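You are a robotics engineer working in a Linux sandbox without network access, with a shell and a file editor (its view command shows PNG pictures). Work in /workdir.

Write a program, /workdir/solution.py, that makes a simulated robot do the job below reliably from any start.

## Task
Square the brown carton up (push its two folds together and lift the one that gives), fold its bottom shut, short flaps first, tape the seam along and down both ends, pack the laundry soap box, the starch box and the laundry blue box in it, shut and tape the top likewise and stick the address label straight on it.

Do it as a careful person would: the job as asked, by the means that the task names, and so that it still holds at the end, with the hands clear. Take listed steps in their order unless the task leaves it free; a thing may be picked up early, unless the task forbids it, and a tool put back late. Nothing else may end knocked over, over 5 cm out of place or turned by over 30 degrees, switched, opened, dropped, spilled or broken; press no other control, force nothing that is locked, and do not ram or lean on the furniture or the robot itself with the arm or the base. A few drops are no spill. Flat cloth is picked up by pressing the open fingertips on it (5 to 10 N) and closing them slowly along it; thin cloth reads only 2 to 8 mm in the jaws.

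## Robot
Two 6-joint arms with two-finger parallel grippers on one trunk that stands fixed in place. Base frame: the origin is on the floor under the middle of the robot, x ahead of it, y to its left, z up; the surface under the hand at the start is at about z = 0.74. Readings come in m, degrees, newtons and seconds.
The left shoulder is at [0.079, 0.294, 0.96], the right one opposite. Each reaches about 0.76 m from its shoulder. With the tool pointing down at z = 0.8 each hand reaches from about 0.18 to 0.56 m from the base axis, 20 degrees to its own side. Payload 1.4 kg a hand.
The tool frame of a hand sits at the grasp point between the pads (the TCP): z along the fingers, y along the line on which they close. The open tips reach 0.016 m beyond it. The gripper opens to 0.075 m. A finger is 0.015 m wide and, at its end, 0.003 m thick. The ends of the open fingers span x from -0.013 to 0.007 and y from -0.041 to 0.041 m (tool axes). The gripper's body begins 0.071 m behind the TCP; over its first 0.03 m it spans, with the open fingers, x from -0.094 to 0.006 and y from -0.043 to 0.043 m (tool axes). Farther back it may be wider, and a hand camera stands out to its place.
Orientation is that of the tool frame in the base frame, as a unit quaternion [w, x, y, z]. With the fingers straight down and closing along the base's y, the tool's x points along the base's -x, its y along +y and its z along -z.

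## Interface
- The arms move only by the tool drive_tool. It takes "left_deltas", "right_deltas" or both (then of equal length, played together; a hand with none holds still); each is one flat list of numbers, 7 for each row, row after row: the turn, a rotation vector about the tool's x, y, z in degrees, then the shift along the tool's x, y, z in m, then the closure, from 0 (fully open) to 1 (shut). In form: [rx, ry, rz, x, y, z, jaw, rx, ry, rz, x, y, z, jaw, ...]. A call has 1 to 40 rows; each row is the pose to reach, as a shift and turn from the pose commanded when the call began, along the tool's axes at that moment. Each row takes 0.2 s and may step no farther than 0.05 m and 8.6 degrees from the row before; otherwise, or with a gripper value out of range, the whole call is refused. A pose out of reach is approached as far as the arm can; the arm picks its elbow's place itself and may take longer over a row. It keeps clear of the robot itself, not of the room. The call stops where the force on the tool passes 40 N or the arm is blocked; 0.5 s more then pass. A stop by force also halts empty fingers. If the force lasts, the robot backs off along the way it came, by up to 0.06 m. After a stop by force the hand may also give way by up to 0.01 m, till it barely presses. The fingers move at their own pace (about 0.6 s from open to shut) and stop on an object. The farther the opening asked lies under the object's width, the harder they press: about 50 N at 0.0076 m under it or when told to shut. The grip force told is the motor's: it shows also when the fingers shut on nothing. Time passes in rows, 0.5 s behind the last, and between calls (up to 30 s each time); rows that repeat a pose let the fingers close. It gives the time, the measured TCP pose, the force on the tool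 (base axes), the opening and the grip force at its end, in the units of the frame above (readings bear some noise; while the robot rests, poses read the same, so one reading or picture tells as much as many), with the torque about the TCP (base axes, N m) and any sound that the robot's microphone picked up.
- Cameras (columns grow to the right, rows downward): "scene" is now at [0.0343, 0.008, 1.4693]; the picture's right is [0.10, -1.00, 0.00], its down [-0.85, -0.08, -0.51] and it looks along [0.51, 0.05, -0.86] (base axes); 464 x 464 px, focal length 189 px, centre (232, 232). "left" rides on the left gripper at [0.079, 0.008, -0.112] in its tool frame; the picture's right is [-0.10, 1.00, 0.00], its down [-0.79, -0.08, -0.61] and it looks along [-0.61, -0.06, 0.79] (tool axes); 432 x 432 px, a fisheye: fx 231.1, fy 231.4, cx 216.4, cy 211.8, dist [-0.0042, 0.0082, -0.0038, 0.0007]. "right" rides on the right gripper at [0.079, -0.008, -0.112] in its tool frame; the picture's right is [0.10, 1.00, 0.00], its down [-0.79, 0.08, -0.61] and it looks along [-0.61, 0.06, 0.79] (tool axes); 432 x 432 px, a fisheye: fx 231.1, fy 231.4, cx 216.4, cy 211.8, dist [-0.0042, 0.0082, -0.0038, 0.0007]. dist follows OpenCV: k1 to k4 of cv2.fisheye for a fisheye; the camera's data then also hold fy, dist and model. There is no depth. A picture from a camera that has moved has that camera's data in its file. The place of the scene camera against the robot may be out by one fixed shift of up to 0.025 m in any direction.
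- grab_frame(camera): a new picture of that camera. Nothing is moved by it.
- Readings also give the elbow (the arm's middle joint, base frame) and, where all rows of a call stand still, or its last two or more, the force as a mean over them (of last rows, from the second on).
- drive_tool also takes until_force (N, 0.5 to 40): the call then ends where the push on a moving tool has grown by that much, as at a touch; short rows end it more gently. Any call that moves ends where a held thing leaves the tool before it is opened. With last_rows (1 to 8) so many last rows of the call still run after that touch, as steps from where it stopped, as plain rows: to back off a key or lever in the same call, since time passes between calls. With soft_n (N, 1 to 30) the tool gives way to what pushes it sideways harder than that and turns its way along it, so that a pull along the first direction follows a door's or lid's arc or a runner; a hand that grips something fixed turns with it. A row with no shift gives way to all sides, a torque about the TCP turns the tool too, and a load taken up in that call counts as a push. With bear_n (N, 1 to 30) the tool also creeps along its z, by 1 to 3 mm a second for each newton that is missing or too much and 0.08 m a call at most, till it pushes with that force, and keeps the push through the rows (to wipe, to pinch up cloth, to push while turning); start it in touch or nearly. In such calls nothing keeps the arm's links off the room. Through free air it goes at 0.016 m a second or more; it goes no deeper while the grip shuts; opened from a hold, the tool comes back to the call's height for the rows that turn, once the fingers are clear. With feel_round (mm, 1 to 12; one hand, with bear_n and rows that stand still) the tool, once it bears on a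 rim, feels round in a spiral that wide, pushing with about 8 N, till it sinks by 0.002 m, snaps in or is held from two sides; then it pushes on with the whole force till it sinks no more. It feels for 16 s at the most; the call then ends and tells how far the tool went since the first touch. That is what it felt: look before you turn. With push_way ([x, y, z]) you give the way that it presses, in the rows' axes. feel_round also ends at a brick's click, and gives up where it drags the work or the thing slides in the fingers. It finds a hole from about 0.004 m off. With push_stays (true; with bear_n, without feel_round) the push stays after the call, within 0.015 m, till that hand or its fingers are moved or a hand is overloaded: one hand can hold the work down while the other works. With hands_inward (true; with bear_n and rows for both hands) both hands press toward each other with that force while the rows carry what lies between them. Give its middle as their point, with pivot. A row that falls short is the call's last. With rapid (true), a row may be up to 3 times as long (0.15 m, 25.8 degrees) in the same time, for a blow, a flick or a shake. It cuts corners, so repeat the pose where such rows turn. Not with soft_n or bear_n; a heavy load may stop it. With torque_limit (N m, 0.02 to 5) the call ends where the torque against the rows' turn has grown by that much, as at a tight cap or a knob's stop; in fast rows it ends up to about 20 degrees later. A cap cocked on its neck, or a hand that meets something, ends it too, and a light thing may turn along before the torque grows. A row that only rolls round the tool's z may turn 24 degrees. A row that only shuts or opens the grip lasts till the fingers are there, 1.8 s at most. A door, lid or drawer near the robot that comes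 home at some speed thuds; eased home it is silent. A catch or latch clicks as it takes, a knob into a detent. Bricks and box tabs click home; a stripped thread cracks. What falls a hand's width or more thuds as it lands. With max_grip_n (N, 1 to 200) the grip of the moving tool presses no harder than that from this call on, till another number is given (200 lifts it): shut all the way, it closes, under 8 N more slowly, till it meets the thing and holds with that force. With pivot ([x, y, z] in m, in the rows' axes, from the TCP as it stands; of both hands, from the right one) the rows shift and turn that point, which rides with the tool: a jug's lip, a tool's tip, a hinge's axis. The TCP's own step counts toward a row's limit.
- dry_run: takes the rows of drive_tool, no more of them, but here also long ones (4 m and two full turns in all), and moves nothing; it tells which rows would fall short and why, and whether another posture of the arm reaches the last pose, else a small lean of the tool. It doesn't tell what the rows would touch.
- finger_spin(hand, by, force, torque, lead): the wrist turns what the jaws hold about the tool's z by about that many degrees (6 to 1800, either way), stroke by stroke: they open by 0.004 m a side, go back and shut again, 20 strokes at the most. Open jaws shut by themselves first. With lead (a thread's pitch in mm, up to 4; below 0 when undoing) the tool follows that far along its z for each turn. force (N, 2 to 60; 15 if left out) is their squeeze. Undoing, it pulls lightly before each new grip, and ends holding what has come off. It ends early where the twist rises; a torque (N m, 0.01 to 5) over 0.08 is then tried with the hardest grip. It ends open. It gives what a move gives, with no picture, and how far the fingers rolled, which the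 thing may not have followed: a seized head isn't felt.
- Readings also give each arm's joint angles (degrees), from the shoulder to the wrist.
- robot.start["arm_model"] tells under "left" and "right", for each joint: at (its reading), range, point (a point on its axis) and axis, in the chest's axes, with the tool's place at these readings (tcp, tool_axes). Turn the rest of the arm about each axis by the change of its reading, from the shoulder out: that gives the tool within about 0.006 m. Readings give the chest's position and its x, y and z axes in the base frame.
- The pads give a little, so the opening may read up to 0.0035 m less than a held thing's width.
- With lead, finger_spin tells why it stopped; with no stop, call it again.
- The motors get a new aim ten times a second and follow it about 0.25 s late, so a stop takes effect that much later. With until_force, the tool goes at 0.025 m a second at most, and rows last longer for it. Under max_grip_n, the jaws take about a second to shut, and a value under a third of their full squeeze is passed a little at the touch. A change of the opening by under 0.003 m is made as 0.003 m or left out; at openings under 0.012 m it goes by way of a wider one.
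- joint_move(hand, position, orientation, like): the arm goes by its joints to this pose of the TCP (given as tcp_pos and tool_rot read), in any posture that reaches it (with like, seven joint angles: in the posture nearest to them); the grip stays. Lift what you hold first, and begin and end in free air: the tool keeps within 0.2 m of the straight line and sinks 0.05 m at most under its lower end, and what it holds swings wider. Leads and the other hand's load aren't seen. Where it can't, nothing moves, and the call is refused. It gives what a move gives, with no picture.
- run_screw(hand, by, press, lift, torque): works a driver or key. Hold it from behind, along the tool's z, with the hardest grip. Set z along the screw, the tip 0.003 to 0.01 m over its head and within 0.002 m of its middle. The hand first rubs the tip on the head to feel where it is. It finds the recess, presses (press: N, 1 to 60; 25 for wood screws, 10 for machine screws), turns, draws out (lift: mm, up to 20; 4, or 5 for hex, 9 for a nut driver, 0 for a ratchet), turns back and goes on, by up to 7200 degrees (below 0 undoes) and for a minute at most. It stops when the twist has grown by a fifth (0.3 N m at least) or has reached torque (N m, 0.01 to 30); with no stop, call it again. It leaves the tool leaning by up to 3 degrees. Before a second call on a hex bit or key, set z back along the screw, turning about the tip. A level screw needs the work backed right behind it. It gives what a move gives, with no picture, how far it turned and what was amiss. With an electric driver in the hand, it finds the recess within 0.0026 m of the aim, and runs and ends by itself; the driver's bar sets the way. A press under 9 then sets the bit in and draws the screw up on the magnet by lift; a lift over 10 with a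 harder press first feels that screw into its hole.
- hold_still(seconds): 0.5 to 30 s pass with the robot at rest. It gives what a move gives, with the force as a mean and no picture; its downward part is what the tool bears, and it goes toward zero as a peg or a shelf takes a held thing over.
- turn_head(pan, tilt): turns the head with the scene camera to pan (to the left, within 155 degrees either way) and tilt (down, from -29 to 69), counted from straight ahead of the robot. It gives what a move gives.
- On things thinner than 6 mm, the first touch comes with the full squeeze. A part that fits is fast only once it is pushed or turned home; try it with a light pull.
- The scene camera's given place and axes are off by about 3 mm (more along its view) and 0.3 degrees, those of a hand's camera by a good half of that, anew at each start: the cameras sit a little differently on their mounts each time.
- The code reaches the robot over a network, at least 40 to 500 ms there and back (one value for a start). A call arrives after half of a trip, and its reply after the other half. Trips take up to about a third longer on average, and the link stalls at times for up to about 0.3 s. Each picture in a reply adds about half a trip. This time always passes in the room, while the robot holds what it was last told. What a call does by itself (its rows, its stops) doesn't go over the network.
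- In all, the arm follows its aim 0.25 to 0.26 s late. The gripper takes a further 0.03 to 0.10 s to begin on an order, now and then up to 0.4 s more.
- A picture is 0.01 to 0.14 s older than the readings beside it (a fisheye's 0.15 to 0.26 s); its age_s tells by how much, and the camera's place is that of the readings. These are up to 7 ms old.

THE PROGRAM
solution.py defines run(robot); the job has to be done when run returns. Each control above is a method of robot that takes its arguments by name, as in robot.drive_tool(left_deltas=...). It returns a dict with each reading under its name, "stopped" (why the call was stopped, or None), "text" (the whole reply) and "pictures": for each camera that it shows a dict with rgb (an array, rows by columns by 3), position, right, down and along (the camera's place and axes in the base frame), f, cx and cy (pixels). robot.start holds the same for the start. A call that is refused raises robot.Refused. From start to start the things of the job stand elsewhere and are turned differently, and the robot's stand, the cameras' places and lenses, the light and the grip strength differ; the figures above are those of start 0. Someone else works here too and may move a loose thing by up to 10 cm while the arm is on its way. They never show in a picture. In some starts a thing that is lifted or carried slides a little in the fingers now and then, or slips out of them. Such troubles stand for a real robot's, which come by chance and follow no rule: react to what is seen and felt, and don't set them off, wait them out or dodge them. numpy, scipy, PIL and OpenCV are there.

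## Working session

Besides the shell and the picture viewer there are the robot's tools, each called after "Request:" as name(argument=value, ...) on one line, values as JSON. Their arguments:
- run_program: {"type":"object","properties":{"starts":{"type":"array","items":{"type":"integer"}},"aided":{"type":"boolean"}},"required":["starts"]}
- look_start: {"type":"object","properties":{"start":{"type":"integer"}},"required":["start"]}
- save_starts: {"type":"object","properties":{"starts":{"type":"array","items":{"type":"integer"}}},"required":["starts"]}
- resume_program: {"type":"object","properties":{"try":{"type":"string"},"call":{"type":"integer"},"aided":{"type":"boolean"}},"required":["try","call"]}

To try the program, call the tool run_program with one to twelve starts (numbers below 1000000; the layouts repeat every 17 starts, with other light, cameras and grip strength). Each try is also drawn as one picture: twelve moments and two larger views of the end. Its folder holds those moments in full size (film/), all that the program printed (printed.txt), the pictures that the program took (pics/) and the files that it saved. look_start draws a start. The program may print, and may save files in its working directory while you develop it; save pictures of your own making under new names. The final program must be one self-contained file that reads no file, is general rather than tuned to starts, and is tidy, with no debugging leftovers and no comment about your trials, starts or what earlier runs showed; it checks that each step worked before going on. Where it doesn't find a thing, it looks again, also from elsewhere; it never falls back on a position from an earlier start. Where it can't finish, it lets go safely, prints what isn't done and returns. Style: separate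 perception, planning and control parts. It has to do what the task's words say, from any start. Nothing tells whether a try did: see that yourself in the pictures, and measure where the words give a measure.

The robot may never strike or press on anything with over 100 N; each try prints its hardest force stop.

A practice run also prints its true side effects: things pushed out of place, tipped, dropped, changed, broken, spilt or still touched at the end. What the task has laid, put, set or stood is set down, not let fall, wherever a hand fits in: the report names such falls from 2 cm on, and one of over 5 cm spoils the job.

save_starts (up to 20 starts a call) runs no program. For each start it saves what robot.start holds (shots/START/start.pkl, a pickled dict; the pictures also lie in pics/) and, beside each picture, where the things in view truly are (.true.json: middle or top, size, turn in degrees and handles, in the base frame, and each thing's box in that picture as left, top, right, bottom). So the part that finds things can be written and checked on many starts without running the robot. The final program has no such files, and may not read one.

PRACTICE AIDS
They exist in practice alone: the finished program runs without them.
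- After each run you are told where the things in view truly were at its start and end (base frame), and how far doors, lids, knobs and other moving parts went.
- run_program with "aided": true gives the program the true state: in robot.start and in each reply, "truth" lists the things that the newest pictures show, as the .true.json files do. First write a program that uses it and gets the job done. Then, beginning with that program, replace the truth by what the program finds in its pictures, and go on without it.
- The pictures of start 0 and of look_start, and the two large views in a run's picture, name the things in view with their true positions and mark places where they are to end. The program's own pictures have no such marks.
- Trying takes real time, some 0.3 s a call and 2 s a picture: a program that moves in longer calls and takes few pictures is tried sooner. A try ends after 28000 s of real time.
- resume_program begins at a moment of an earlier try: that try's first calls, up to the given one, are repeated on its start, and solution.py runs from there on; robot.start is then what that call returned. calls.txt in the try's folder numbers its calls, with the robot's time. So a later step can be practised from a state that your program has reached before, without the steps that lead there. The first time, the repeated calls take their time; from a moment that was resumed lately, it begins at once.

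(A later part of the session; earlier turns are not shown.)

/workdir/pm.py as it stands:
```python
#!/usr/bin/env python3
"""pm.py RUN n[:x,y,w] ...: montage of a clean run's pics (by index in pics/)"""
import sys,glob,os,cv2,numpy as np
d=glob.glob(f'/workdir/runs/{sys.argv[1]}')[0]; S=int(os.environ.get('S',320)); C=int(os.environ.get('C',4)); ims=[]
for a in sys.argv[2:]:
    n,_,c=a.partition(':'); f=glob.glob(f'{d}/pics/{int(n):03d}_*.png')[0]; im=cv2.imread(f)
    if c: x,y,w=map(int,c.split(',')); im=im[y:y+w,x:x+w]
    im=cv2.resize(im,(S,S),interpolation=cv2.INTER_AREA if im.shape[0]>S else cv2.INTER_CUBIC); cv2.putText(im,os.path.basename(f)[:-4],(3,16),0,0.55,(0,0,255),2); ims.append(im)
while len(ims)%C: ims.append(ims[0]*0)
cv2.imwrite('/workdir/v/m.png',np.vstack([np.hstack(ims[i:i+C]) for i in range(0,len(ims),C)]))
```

View /workdir/v/in.png

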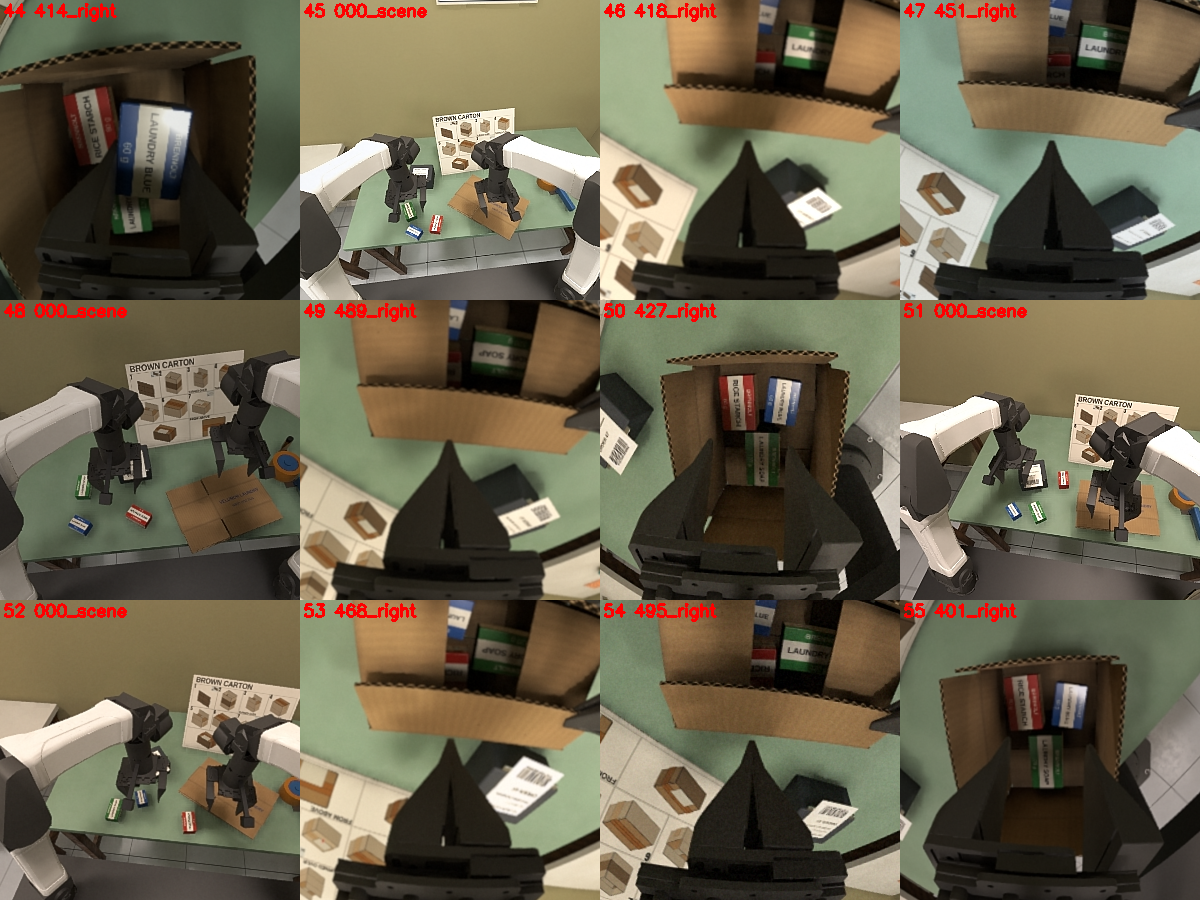

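View /workdir/v/lab.png

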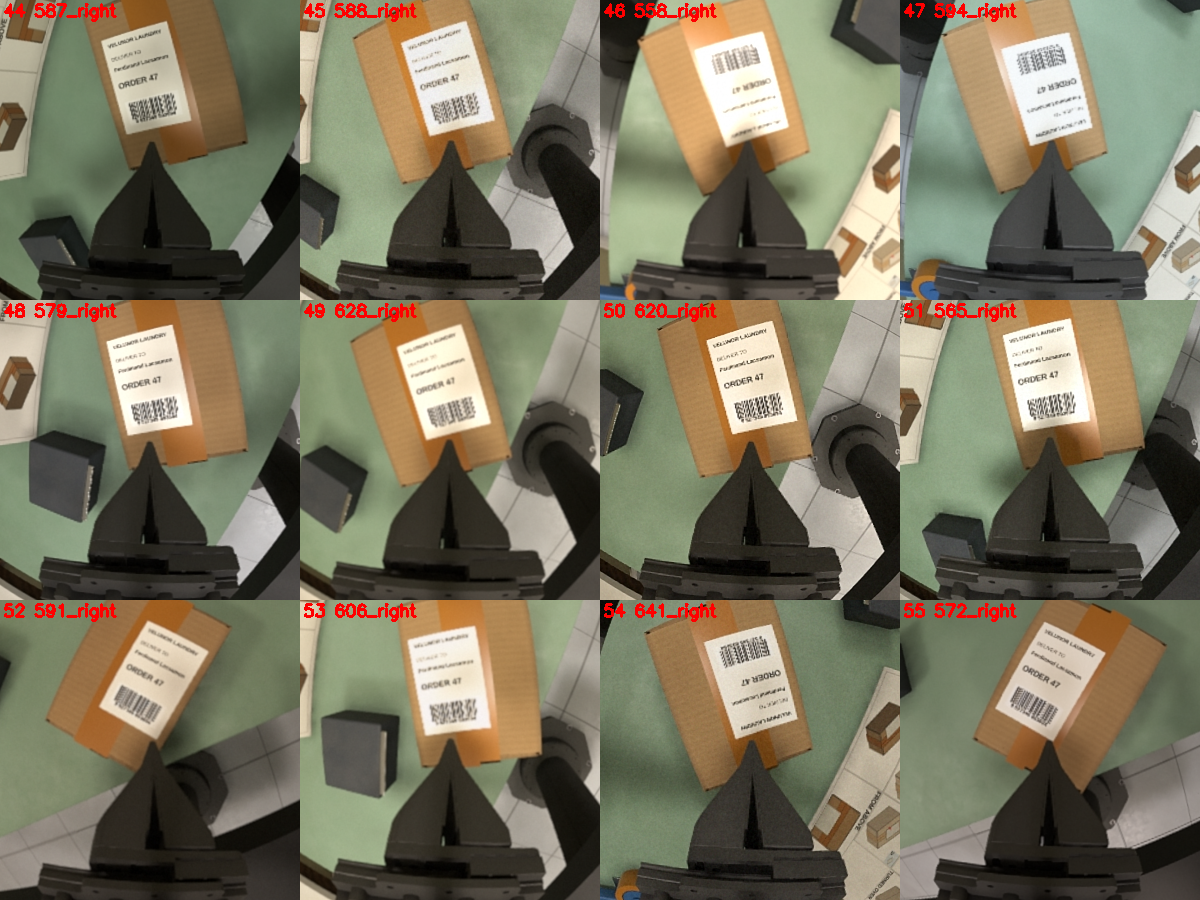

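```bash
cd /workdir; for n in 45 48 51 52; do echo "== $n: $(ls runs/103_start$n/pics | grep png | awk -F_ '$1>370 && $1<490' | sed 's/.png//' | tr '\n' ' ')"; done; for n in 44 49 52; do grep -n "left the tool" runs/103_start$n/calls.txt | cut -c1-200; done; head -3 runs/103_start44/calls.txt | cut -c1-200
```

```text
== 45: 371_right 373_right 378_right 382_left 384_left 389_left 391_left 396_left 400_right 402_right 407_right 409_right 411_right 416_right 418_right 422_right 425_right 429_right 432_left 438_right 449_right 457_left 467_left 470_right 472_right 477_right 479_left 482_scene 484_right 486_right 488_right 
== 48: 373_left 375_left 380_left 382_left 387_left 391_right 393_right 398_right 400_right 402_right 407_right 409_right 414_right 416_right 420_right 423_left 428_right 437_right 444_left 456_left 458_right 460_right 465_right 467_left 470_scene 472_right 474_right 476_right 478_right 480_right 482_right 484_right 486_right 488_right 
== 51: 375_left 378_right 380_right 385_right 389_right 391_right 395_right 397_right 402_right 404_right 409_right 412_left 417_right 425_right 433_left 442_left 444_right 446_right 452_right 454_left 458_scene 460_right 462_right 464_right 466_right 468_right 470_right 472_right 474_right 476_right 478_right 480_right 482_right 484_right 486_right 488_right 
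== 52: 372_right 375_left 377_left 383_left 385_left 390_left 395_right 397_right 402_right 405_right 407_right 413_right 415_right 419_right 421_right 426_right 429_left 436_right 444_right 453_left 465_left 467_right 469_right 475_right 477_left 480_scene 482_right 484_right 486_right 488_right 
1 2.7 s drive_tool
2 6.7 s drive_tool
3 8.6 s turn_head
```

```bash
cd /workdir; S=300 ./pm.py 103_start45 425; cp v/m.png v/a.png; python3 - <<'E'
import cv2,glob,numpy as np
rows=[]
for n,ids in ((45,(418,422,425,470)),(48,(409,414,416,458)),(51,(402,404,409,444)),(52,(415,419,421,467))):
    r=[]
    for i in ids:
        f=glob.glob(f'runs/103_start{n}/pics/{i:03d}_*.png')[0]
        im=cv2.resize(cv2.imread(f)[0:360,36:396],(280,280)); cv2.putText(im,f'{n} {i}',(3,16),0,0.55,(0,0,255),2); r.append(im)
    rows.append(np.hstack(r))
cv2.imwrite('v/m.png',np.vstack(rows))
E
```

```text
(no output)
```

View /workdir/v/m.png

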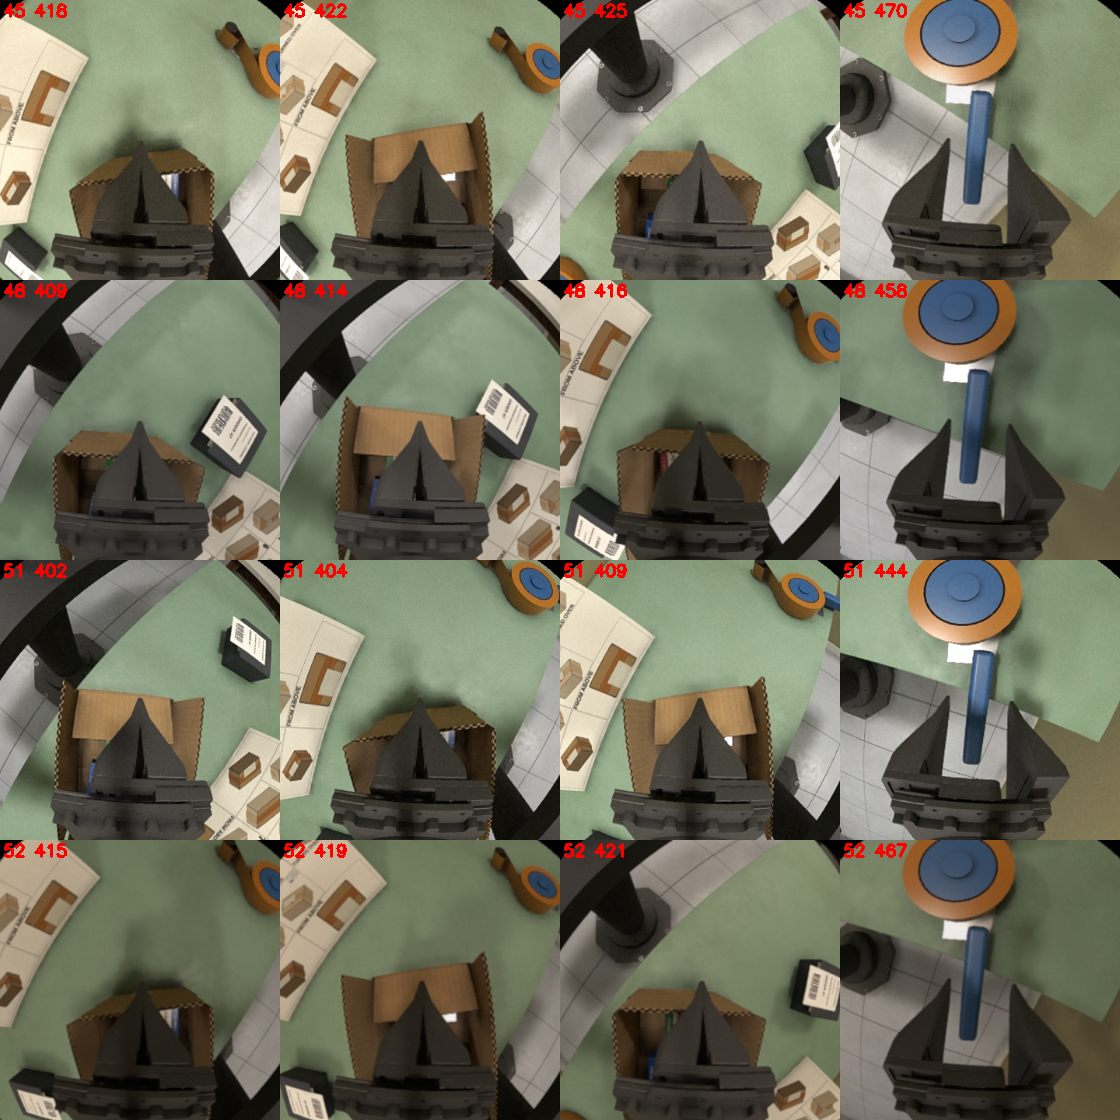

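```bash
cd /workdir; python3 - <<'E'
import cv2,glob,numpy as np
rows=[]
for n,ids in ((45,(407,409,411,416)),(48,(393,398,400,407)),(51,(385,389,391,395)),(52,(402,405,407,413))):
    r=[]
    for i in ids:
        f=glob.glob(f'runs/103_start{n}/pics/{i:03d}_*.png')[0]
        im=cv2.resize(cv2.imread(f)[0:360,36:396],(280,280)); cv2.putText(im,f'{n} {i}',(3,16),0,0.55,(0,0,255),2); r.append(im)
    rows.append(np.hstack(r))
cv2.imwrite('v/m.png',np.vstack(rows))
E
```

```text
(no output)
```

View /workdir/v/m.png

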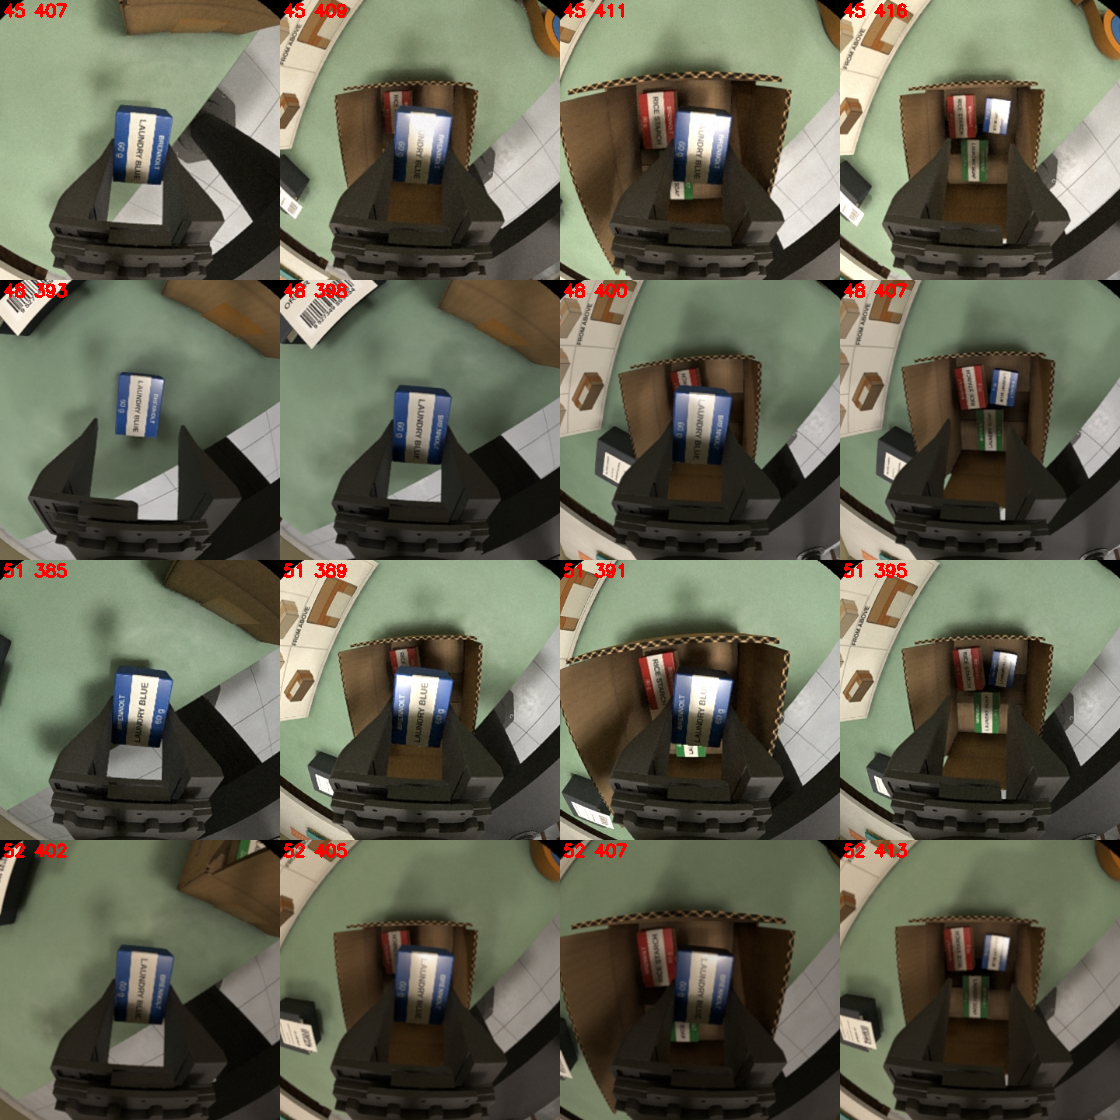

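```bash
cd /workdir; sed -n 1,31p solution.py; echo ...; grep -nE "#" solution.py | cut -c1-190; echo; grep -nE "open\(|pickle|json|imwrite|imread|truth|debug|DEBUG|TODO|os\.|sys\.|print\(" solution.py | cut -c1-170; python3 -m pyflakes solution.py 2>&1 | head; awk '{ if (length($0)>m) m=length($0) } END {print m}' solution.py
```

```text
"""Squares up a flat carton, shuts and tapes its bottom, packs three boxes into it, shuts and tapes its top and labels it.

The parts, each of which builds on those before it:
  models      geometry, the arms and the things of the job
  perception  finding the things in the pictures and keeping track of them
  planning    grips, ways and places that the arms can reach without touching anything else
  control     moving the hands, and the steps of the job with their checks
"""

import copy
import math
import re
from collections import defaultdict, namedtuple
from contextlib import suppress
from functools import partial
from itertools import product

import cv2
import numpy as np
from scipy import ndimage
from scipy.spatial.distance import cdist
from scipy.spatial.transform import Rotation


# ============================================================================
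# Geometry
# ============================================================================

X, Y, Z = np.eye(3)


...
25:# ============================================================================
26:# Geometry
27:# ============================================================================
149:# ============================================================================
150:# Arm model
151:# ============================================================================
159:JOINT_STIFFNESS = vec(4.2, 4.2, 4.2, 0.24, 0.24, 0.2)   # N m per degree
191:        self.barred = []   # postures in which it has been stopped in the present step
301:# ============================================================================
302:# Shapes of the things
303:# ============================================================================
366:    WAYS = 1   # in so many ways it can come to lie
374:        self.rest, self.home = self.pose, None   # where it last lay, and from where it was first taken
448:    UPRIGHT, OVERTURNED = 0, 1   # in the other ways it stands on an edge
449:    STANDS = ((0.029, 0, 0), (0.027, 4, 180), (0.048, 21, -90), (0.045, 6.6, 90))   # for each way its height, pitch and roll
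475:LENGTH, WIDTH, HEIGHT = 0.200, 0.140, 0.096   # between the creases
481:FLAT = 2   # the angle of the flat carton
482:SQUARE = 6   # index of the angle by which the carton is opened; the flaps' angles follow it
496:        self.rest, self.worked, self.taped = self.pose, set(), set()   # the flaps that have been worked on, and the taped ends
557:# ============================================================================
558:# Perception
559:# ============================================================================
914:RESTING = vec(1, 1, 0, 0, 0, 600)   # how a thing on the table can stray, for each metre of doubt
915:GRIPPED = vec(0.003, 0.004, 0.002, 1.5, 4, 3)   # how a thing can sit in a hand, in the tool's axes
930:        self.guesses = {}   # for each thing the ways and poses in which the last search took it to lie, the likeliest first
1089:# ============================================================================
1090:# Planning: free ways, and the choice among ways to do a thing
1091:# ============================================================================
1103:UNSEEN = Block(Pose((0.6, 0, 0.7)), (0.9, 2, 0.28))   # kept clear of until the table has been looked at
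1104:ARM_SWELL = 1.2   # the robot keeps its arms apart as if they were that much thicker
1105:TIPS = 8   # so many of a hand's balls belong to its fingertips
1106:CAMERA = 5   # and so many of the last to its camera
1243:# ============================================================================
1244:# Planning: the moves of the job. A plan gives poses from what is known when it is called.
1245:# ============================================================================
1256:OVERBEND = 137   # the carton is pushed so far past square that it springs back to square
1380:        hanging = min(0.7 * bend + 14, 0) - 6   # the flap's angle as the carton hangs from it
1430:STROKE = (0, 10, 20, 30, 41, 52, 62, 72, 80, 90, 100, 110, 118, 126, 134)   # far past shut, since the crease springs back
1431:SPRING = 0.0105   # N m for each degree by which a folded long flap is pushed on
1432:HALF_SHUT = 44   # a long flap at this angle keeps the short ones down
1490:PRESS_ARM = 0.052   # how far from its crease a long flap is pressed
1616:HANGING = 60   # the angle at which the carton hangs from the two fingertips that lay it over
1791:# ============================================================================
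1792:# Planning: where to work
1793:# ============================================================================
1796:ELBOW_ROOM = 0.18   # no box is to lie nearer to the place of work
1797:HARD_GRIP = 22   # from this cost of its best grip on, a thing is first slid to a better place
1947:# ============================================================================
1948:# Control
1949:# ============================================================================
1953:MAX_SAG = 21.5   # degrees by which a hand may be held back before the robot takes the arm to be blocked
1963:        self.aim = {arm: arm.reading for arm in scene.arms}   # the commanded pose
1965:        self.trim = {arm: np.zeros(6) for arm in scene.arms}   # by how much the joints come to rest short of the command
1966:        self.give = {arm: np.zeros(6) for arm in scene.arms}   # the part of the command that bears loads
2118:# ============================================================================
2119:# The job
2120:# ============================================================================
2123:SQUARE_ENOUGH = 70   # from here on the folded flaps pull it square
2124:FOLD_FORCE = ((2.5, 7), (3.5, 11), (5, 15), (7, 18), (10, 18), (15, 16), (21, 12.5), (30, 9), (45, 8.5))   # the carton's angle and the push
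2125:TACTICS = ((1.0, 0.0015, 0), (1.15, 0.001, 2), (1.25, 0.004, 2))   # the share of that push, the right fingertip's rise and the left one's press
2129:# The way of the gun's roller in the seam's frame: x, z, the gun's lean, and the push along x and z
2140:OVER_EDGE = -0.111   # from here on the roller can go down the near end
2149:    # ---- Looking ----
2200:    # ---- Mishaps ----
2273:    # ---- Taking and putting ----
2400:    # ---- The steps ----

2269:                print(f"Mishap: {failure}")
2848:        print(f"The label covers {area / LABEL_AREA:.0%} of its size on the carton and is {abs(skew):.1f} degrees off straight.")
2876:                print(f"While clearing up: {failure}")
2886:            print(f"Could not {name}: {failure}.")
2888:            print("Not done: " + "; ".join(name for name, _ in steps[index:]) + ".")
2890:    print("The carton is packed, taped and labelled.")
python3.13: No module named pyflakes
158
```

```bash
cd /workdir; grep -nE '"""' solution.py | cut -c1-175 | sed 's/ \+/ /g'
```

```text
1:"""Squares up a flat carton, shuts and tapes its bottom, packs three boxes into it, shuts and tapes its top and labels it.
8:"""
81: """Rotation vector of R, in degrees."""
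90: """Axes with z as given and x as near to the given one as can be."""
97: """A place p and axes R; `a * b` chains poses and `a(points)` carries points."""
130: """Distance in metres and in degrees."""
135: """The pose for a shift and a rotation vector."""
140: """Tool axes with the fingers `tilt` off straight down toward `azimuth`; at roll 0 the camera rides on the near side."""
145: """The tool pose with axes R that has its own point `spot` at `point`."""
163: """Balls (x, y, z, radius in tool axes) that cover a hand, from the fingertips up."""
180: """An arm's kinematics. `values` tells how it truly stands against its readings: base, joints and tool."""
237: """Joint readings for a true tool pose and their least distance from a limit (below 0: out of reach)."""
246: """The pose, turned about the fingertips as little as brings it within reach."""
256: """The true tool pose for joint readings."""
274: """How far the command must lie beyond the joints for the soft arm to exert the loads (force, point)."""
283: """Balls that cover the arm, with the balls `on_tool` riding on its tool."""
311: """An oblong with its middle and axes at `pose`."""
324: """Small balls all over the blocks."""
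336: """Many blocks, for quick distances and rays."""
345: """Least distance between the blocks and the balls."""
351: """For each ray, the first block that it meets (or -1), how far off, and the normal of that face."""
364: """A thing on the table or in a hand. `values` is its shift and turn from where it was last put."""
397: """The blocks whose edges show in pictures."""
402: """The blocks that hold all of it."""
410: """Its pose with axes R whose lowest corner is `lift` over the table."""
415: """Takes the thing to lie in one of its ways, and returns a pose for that."""
420: """A box of goods. Its z is up whichever face it lies on, and its x is along the longer side of that face."""
445: """Its x goes from the handle to the roller, and its z from the side plate, on which it should lie, along the roll's axis."""
486: """Its x goes to the left wall, y to the back wall and z to the top. Squared, and with a flap shut, the angle is 90."""
499: """The first ways keep its last attitude and differ in how far it is opened."""
508: """The end that is up, or 0 if the carton lies on a side."""
523: """A wall's middle in the carton's frame, with x along it, y to the inside and z to the top; and its length."""
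534: """A flap's hinge in the carton's frame, with x along it, y to the inside and z the way that the open flap stands."""
539: """The hinge's frame turned along with the flap."""
543: """The four walls, then the flaps in the order of FLAPS."""
552: """All blocks but those of some flaps."""
566: """Each pixel's red and blue against its green, and its brightness, all as logarithms."""
572: """The table's tints in a picture, where they are near the `usual` ones; without those, it is the least red of the large areas."""
582: """How well each pixel fits each of the colours, judged against the table's green."""
598: """A picture with its camera. `pose` is the camera's place as best known."""
635: """Which points lie behind the balls."""
653: """Points on the edges of the things that a view should show, with the normals toward their outside."""
702: """Offsets along the normals at which the picture has fitting edges, and how well they fit."""
723: """The likeliest unit-normal z for which the outline, shifted by slopes @ (z - start), lies on the candidates.
726: """
746: """How the scene camera truly stands against its data."""
761: """One Kalman filter over the errors of the cameras and arms and the places of all things."""
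799: """Pixels by which each point of the outline moves along its normal for a unit of each unknown."""
815: """Fits the things' edges to a view. Returns for each thing how much of its border is in view and the share found."""
841: """The table top as a block, or None."""
857: """The colour that the blocks give each pixel of a view without a fisheye, or -1."""
865: """The score and the pose on the table at which the thing, as it lies, fits the view best outside of the pixels `covered`."""
892: """How much of the upper part of an end wall, in line with the seam, is yellower than the card beside it."""
902: """The area of the largest white patch on an oblong in the x, y plane of a frame, and by how much it is askew there."""
919: """All that is known of the room, kept up to date from pictures."""
972: """Tells what an angle of the carton should now be."""
977: """Tells that the carton is now opened by that angle, with its middle where it was."""
992: """Learns from a view of the scene camera or of an arm's camera, but not from things that are not where they should be.
995: """
1011: """Acts on that one of the guesses about a thing which a view bears out best."""
1026: """The same scene with the carton at `pose`, and with its flaps {(end, wall): angle} folded."""
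1036: """Searches a view for the table and the wanted things, which may have fallen; returns those that it doesn't show."""
1062: """Makes out from a close view how a thing lies that has been searched for, and how the carton is folded."""
1077: """Notes which boxes a view into the open carton shows inside of it."""
1094: """A step has gone wrong; `thing` is what is then in doubt."""
1111: """Blocks and balls to keep clear of."""
1119: """All that stands in an arm's way, the other arm included unless `balls` stand for it."""
1139: """Postures from starts[0] to goals[0] between which the arm keeps well clear, or as clear as at the ends; or None.
1142: """
1179: """Postures in which the hand has drawn back or risen from a pose."""
1193: """Values with a cost that grows by `cost` for each step away from the first."""
1202: """The best plan that `build` makes from the ranked values, judged by the reach and the clearance of its key poses.
1205: """
1249: """The pose with axes R whose shut fingertips stand on the level of `point`."""
1260: """A corner of a fingertip on each fold of the flat carton; as it opens, the carton is moved to where there is room.
1263: """
1324: """A fingertip on a point of a thing slides it by one of the ranked shifts. The plan is the hand's two poses."""
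1337: """Slides the flat carton to where its folds are easier to get at."""
1350: """The carton's pose on the table with that end up; with its bottom up it stands on the top flaps."""
1360: """The tool in a flap's frame as it pinches the flap: from the free edge at `skew` 0, from an end at 90."""
1372: """One hand pinches the upper flap of the lying carton and stands the carton up at `goal`, or half a turn from it."""
1384: """The open hand with its tips so far from the flap's crease, and the pinch."""
1408: """One hand pinches an open flap of the standing carton and slides it to `goal`. The plan gives the pose for a share of the way."""
1436: """The sloping back of the shut fingers rides a short flap down. The plan gives the pose and the load for an angle."""
1459: """The left hand pinches a long flap at its near end, to fold it nearly shut. The plan gives the pose for an angle."""
1475: """The right hand's open fingers hold both short flaps down next to the long flap `wall`. The plan takes the height."""
1494: """The right hand's shut fingertips press a half shut long flap down. The plan gives pose and point for an angle."""
1511: """The long wall on the left arm's side, then the other."""
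1516: """The left hand's pinch on each long flap, the right hand's hold on the short flaps and its press on the first long one."""
1526: """A frame on the middle of the shut flaps, with x to the end that is far from the left arm and z up."""
1532: """Whether the long flaps are folded so far that one open hand meets both."""
1537: """The left hand's fingers press both long flaps down at the near end. The plan gives pose, opening and loads as they go from 0 to 1."""
1560: """A pose in which the shut fingertips stand on a point of the carton, with the arm clear of `balls`."""
1570: """A pose from which the camera of one of the arms sees a point from about that direction."""
1586: """The gun's pose with its roller at x, z of the seam's frame, leaning toward the near end."""
1595: """The tool in the gun's frame, tilted toward the nose; at `turn` 180 the camera rides on the nose's side."""
1603: """Balls over the right arm and the gun at these places along the seam."""
1609: """The left hand holds the carton down beside the tape while the gun goes down the near end."""
1620: """A fingertip on each of two opposite walls lifts the carton till it hangs aslant, and rolls it down with its flaps to the robot.
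1623: """
1662: """A grip for where there is no other, with one finger higher; the thing tips to lie flat between the pads as they close."""
1667: """The tool in a box's frame; with a tilt below 0 the camera is raised."""
1683: """The right hand takes a box from `pose`, if that is given, to its place in the carton. `above` and `goal` give the box's poses."""
1709: """Takes a box from one place on the table to another, if that can be done better than `best`."""
1723: """Ranked poses for a box on the table, the best of them between the two arms and well clear of other things."""
1732: """Takes a box away from the place of work."""
1740: """Takes a box to a place from which the right hand can pack it, or at least to one from which that hand can take it there."""
1755: """How far within the table's edges the points lie."""
1763: """The left hand takes the label's free end and lays it lengthwise on the top, toward the front wall as the leaflet shows.
1766: """
1785: """The right hand's fingertips on the far half of the label."""
1801: """At `turn` 0 the camera rides on the handle's side, and the fingers' backs have to clear the roll."""
1807: """How hard it is for the arms to get hold of a thing at `pose` by one of the ranked grips."""
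1818: """Slides the gun or a box that is hard to get hold of to where that is easier; there is no plan if that isn't needed or doesn't help."""
1838: """The grip, if possible with the camera on the handle's side, by which the gun goes to one of the ranked poses `goal`."""
1849: """Ranked poses, clear of the work, from which the gun can be taken with the taping grip."""
1867: """The overturned gun is taken at `start` and lifted high, where it swings down in the loosened fingers; then it is laid on its plate."""
1889: """A fingertip pushes the gun that stands on an edge over on to its plate. The plan is the hand's way."""
1903: """The costs of all that is done to that end of the carton at `pose`, one after the other."""
1923: """The choice that `plan_getting_there` gives for the pose at which the work on that end goes best."""
1959: """Takes the hands through true poses, allowing for their soft joints, and takes the pictures."""
1990: """Plays rows {arm: [(commanded pose, opening), ...]}, and keeps track of where the command has got to."""
2021: """The joints to command for a stop."""
2029: """Moves hands together along {arm: [pose or Stop, ...]}, in straight pieces."""
2046: """Creeps toward a pose till the hand meets something."""
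2053: """In free air: by how much the joints are short of the command."""
2060: """Sets the command to where the arm is, so that it no longer presses."""
2067: """In free air: if the arm lags more than its joints can trail, the command is not where it was thought to be, and is set anew."""
2074: """In free air: brings the hands' fingertips to {arm: pose} exactly."""
2088: """Takes a hand to a pose through free air."""
2158: """A view of a point through the camera of one of the arms, and that arm."""
2169: """Finds things afresh with the arms out of the way; for those that are not seen the head turns and the hands go to look.
2172: """
2192: """Looks at a thing through an arm's camera or the scene camera, and makes sure that it is where it should be."""
2203: """Draws a hand back and up till `leaving` finds a way."""
2214: """Puts down what a hand still holds, and takes the hand away."""
2232: """Frees the hands and makes out how things now lie, above all the one in doubt."""
2294: """Sets a held thing down at `pose` from above, and lets go of it."""
2312: """Sets shut fingertips on the table below {arm: pose}; returns how far over `level` each seems to stand there."""
2331: """Pinches a flap of the standing carton in the pose that `pinching` gives from what is then known."""
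2355: """Makes sure that the gun or a box lies where a hand can get hold of it."""
2413: """The gun goes to a place beside the work, turned so that it can be taken the right way round for taping."""
2429: """The left finger stays low till the carton gives; the right one closes the gap to it."""
2438: """Returns how far apart the fingertips then are."""
2443: """Pushes the folds of the flat carton together till it gives; if the right finger slides over its fold, it goes lower next time."""
2489: """Stands the lying carton up at the place of work, with that end up."""
2518: """Brings the carton back to the place of work if it has strayed or fallen from there."""
2555: """The pinching hand folds a long flap, and presses down so that the carton doesn't tip."""
2566: """The first long flap is folded over the held short ones and then held down while the second is folded."""
2574: """The push leans toward the flap's normal, so that neither the finger nor the carton slides."""
2637: """Takes the gun's roller along a way, at most till it has passed `last_x`; tells whether the tape has been cut.
2640: """
2661: """The left hand goes from the seam to beside it."""
2722: """Lays the carton with its taped bottom up on a side."""
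2816: """The label clings to the left hand, so the right one holds it down while that lets go."""
2870: """Lets go of everything, puts the tape gun back if that can be done, and takes the hands away."""
```

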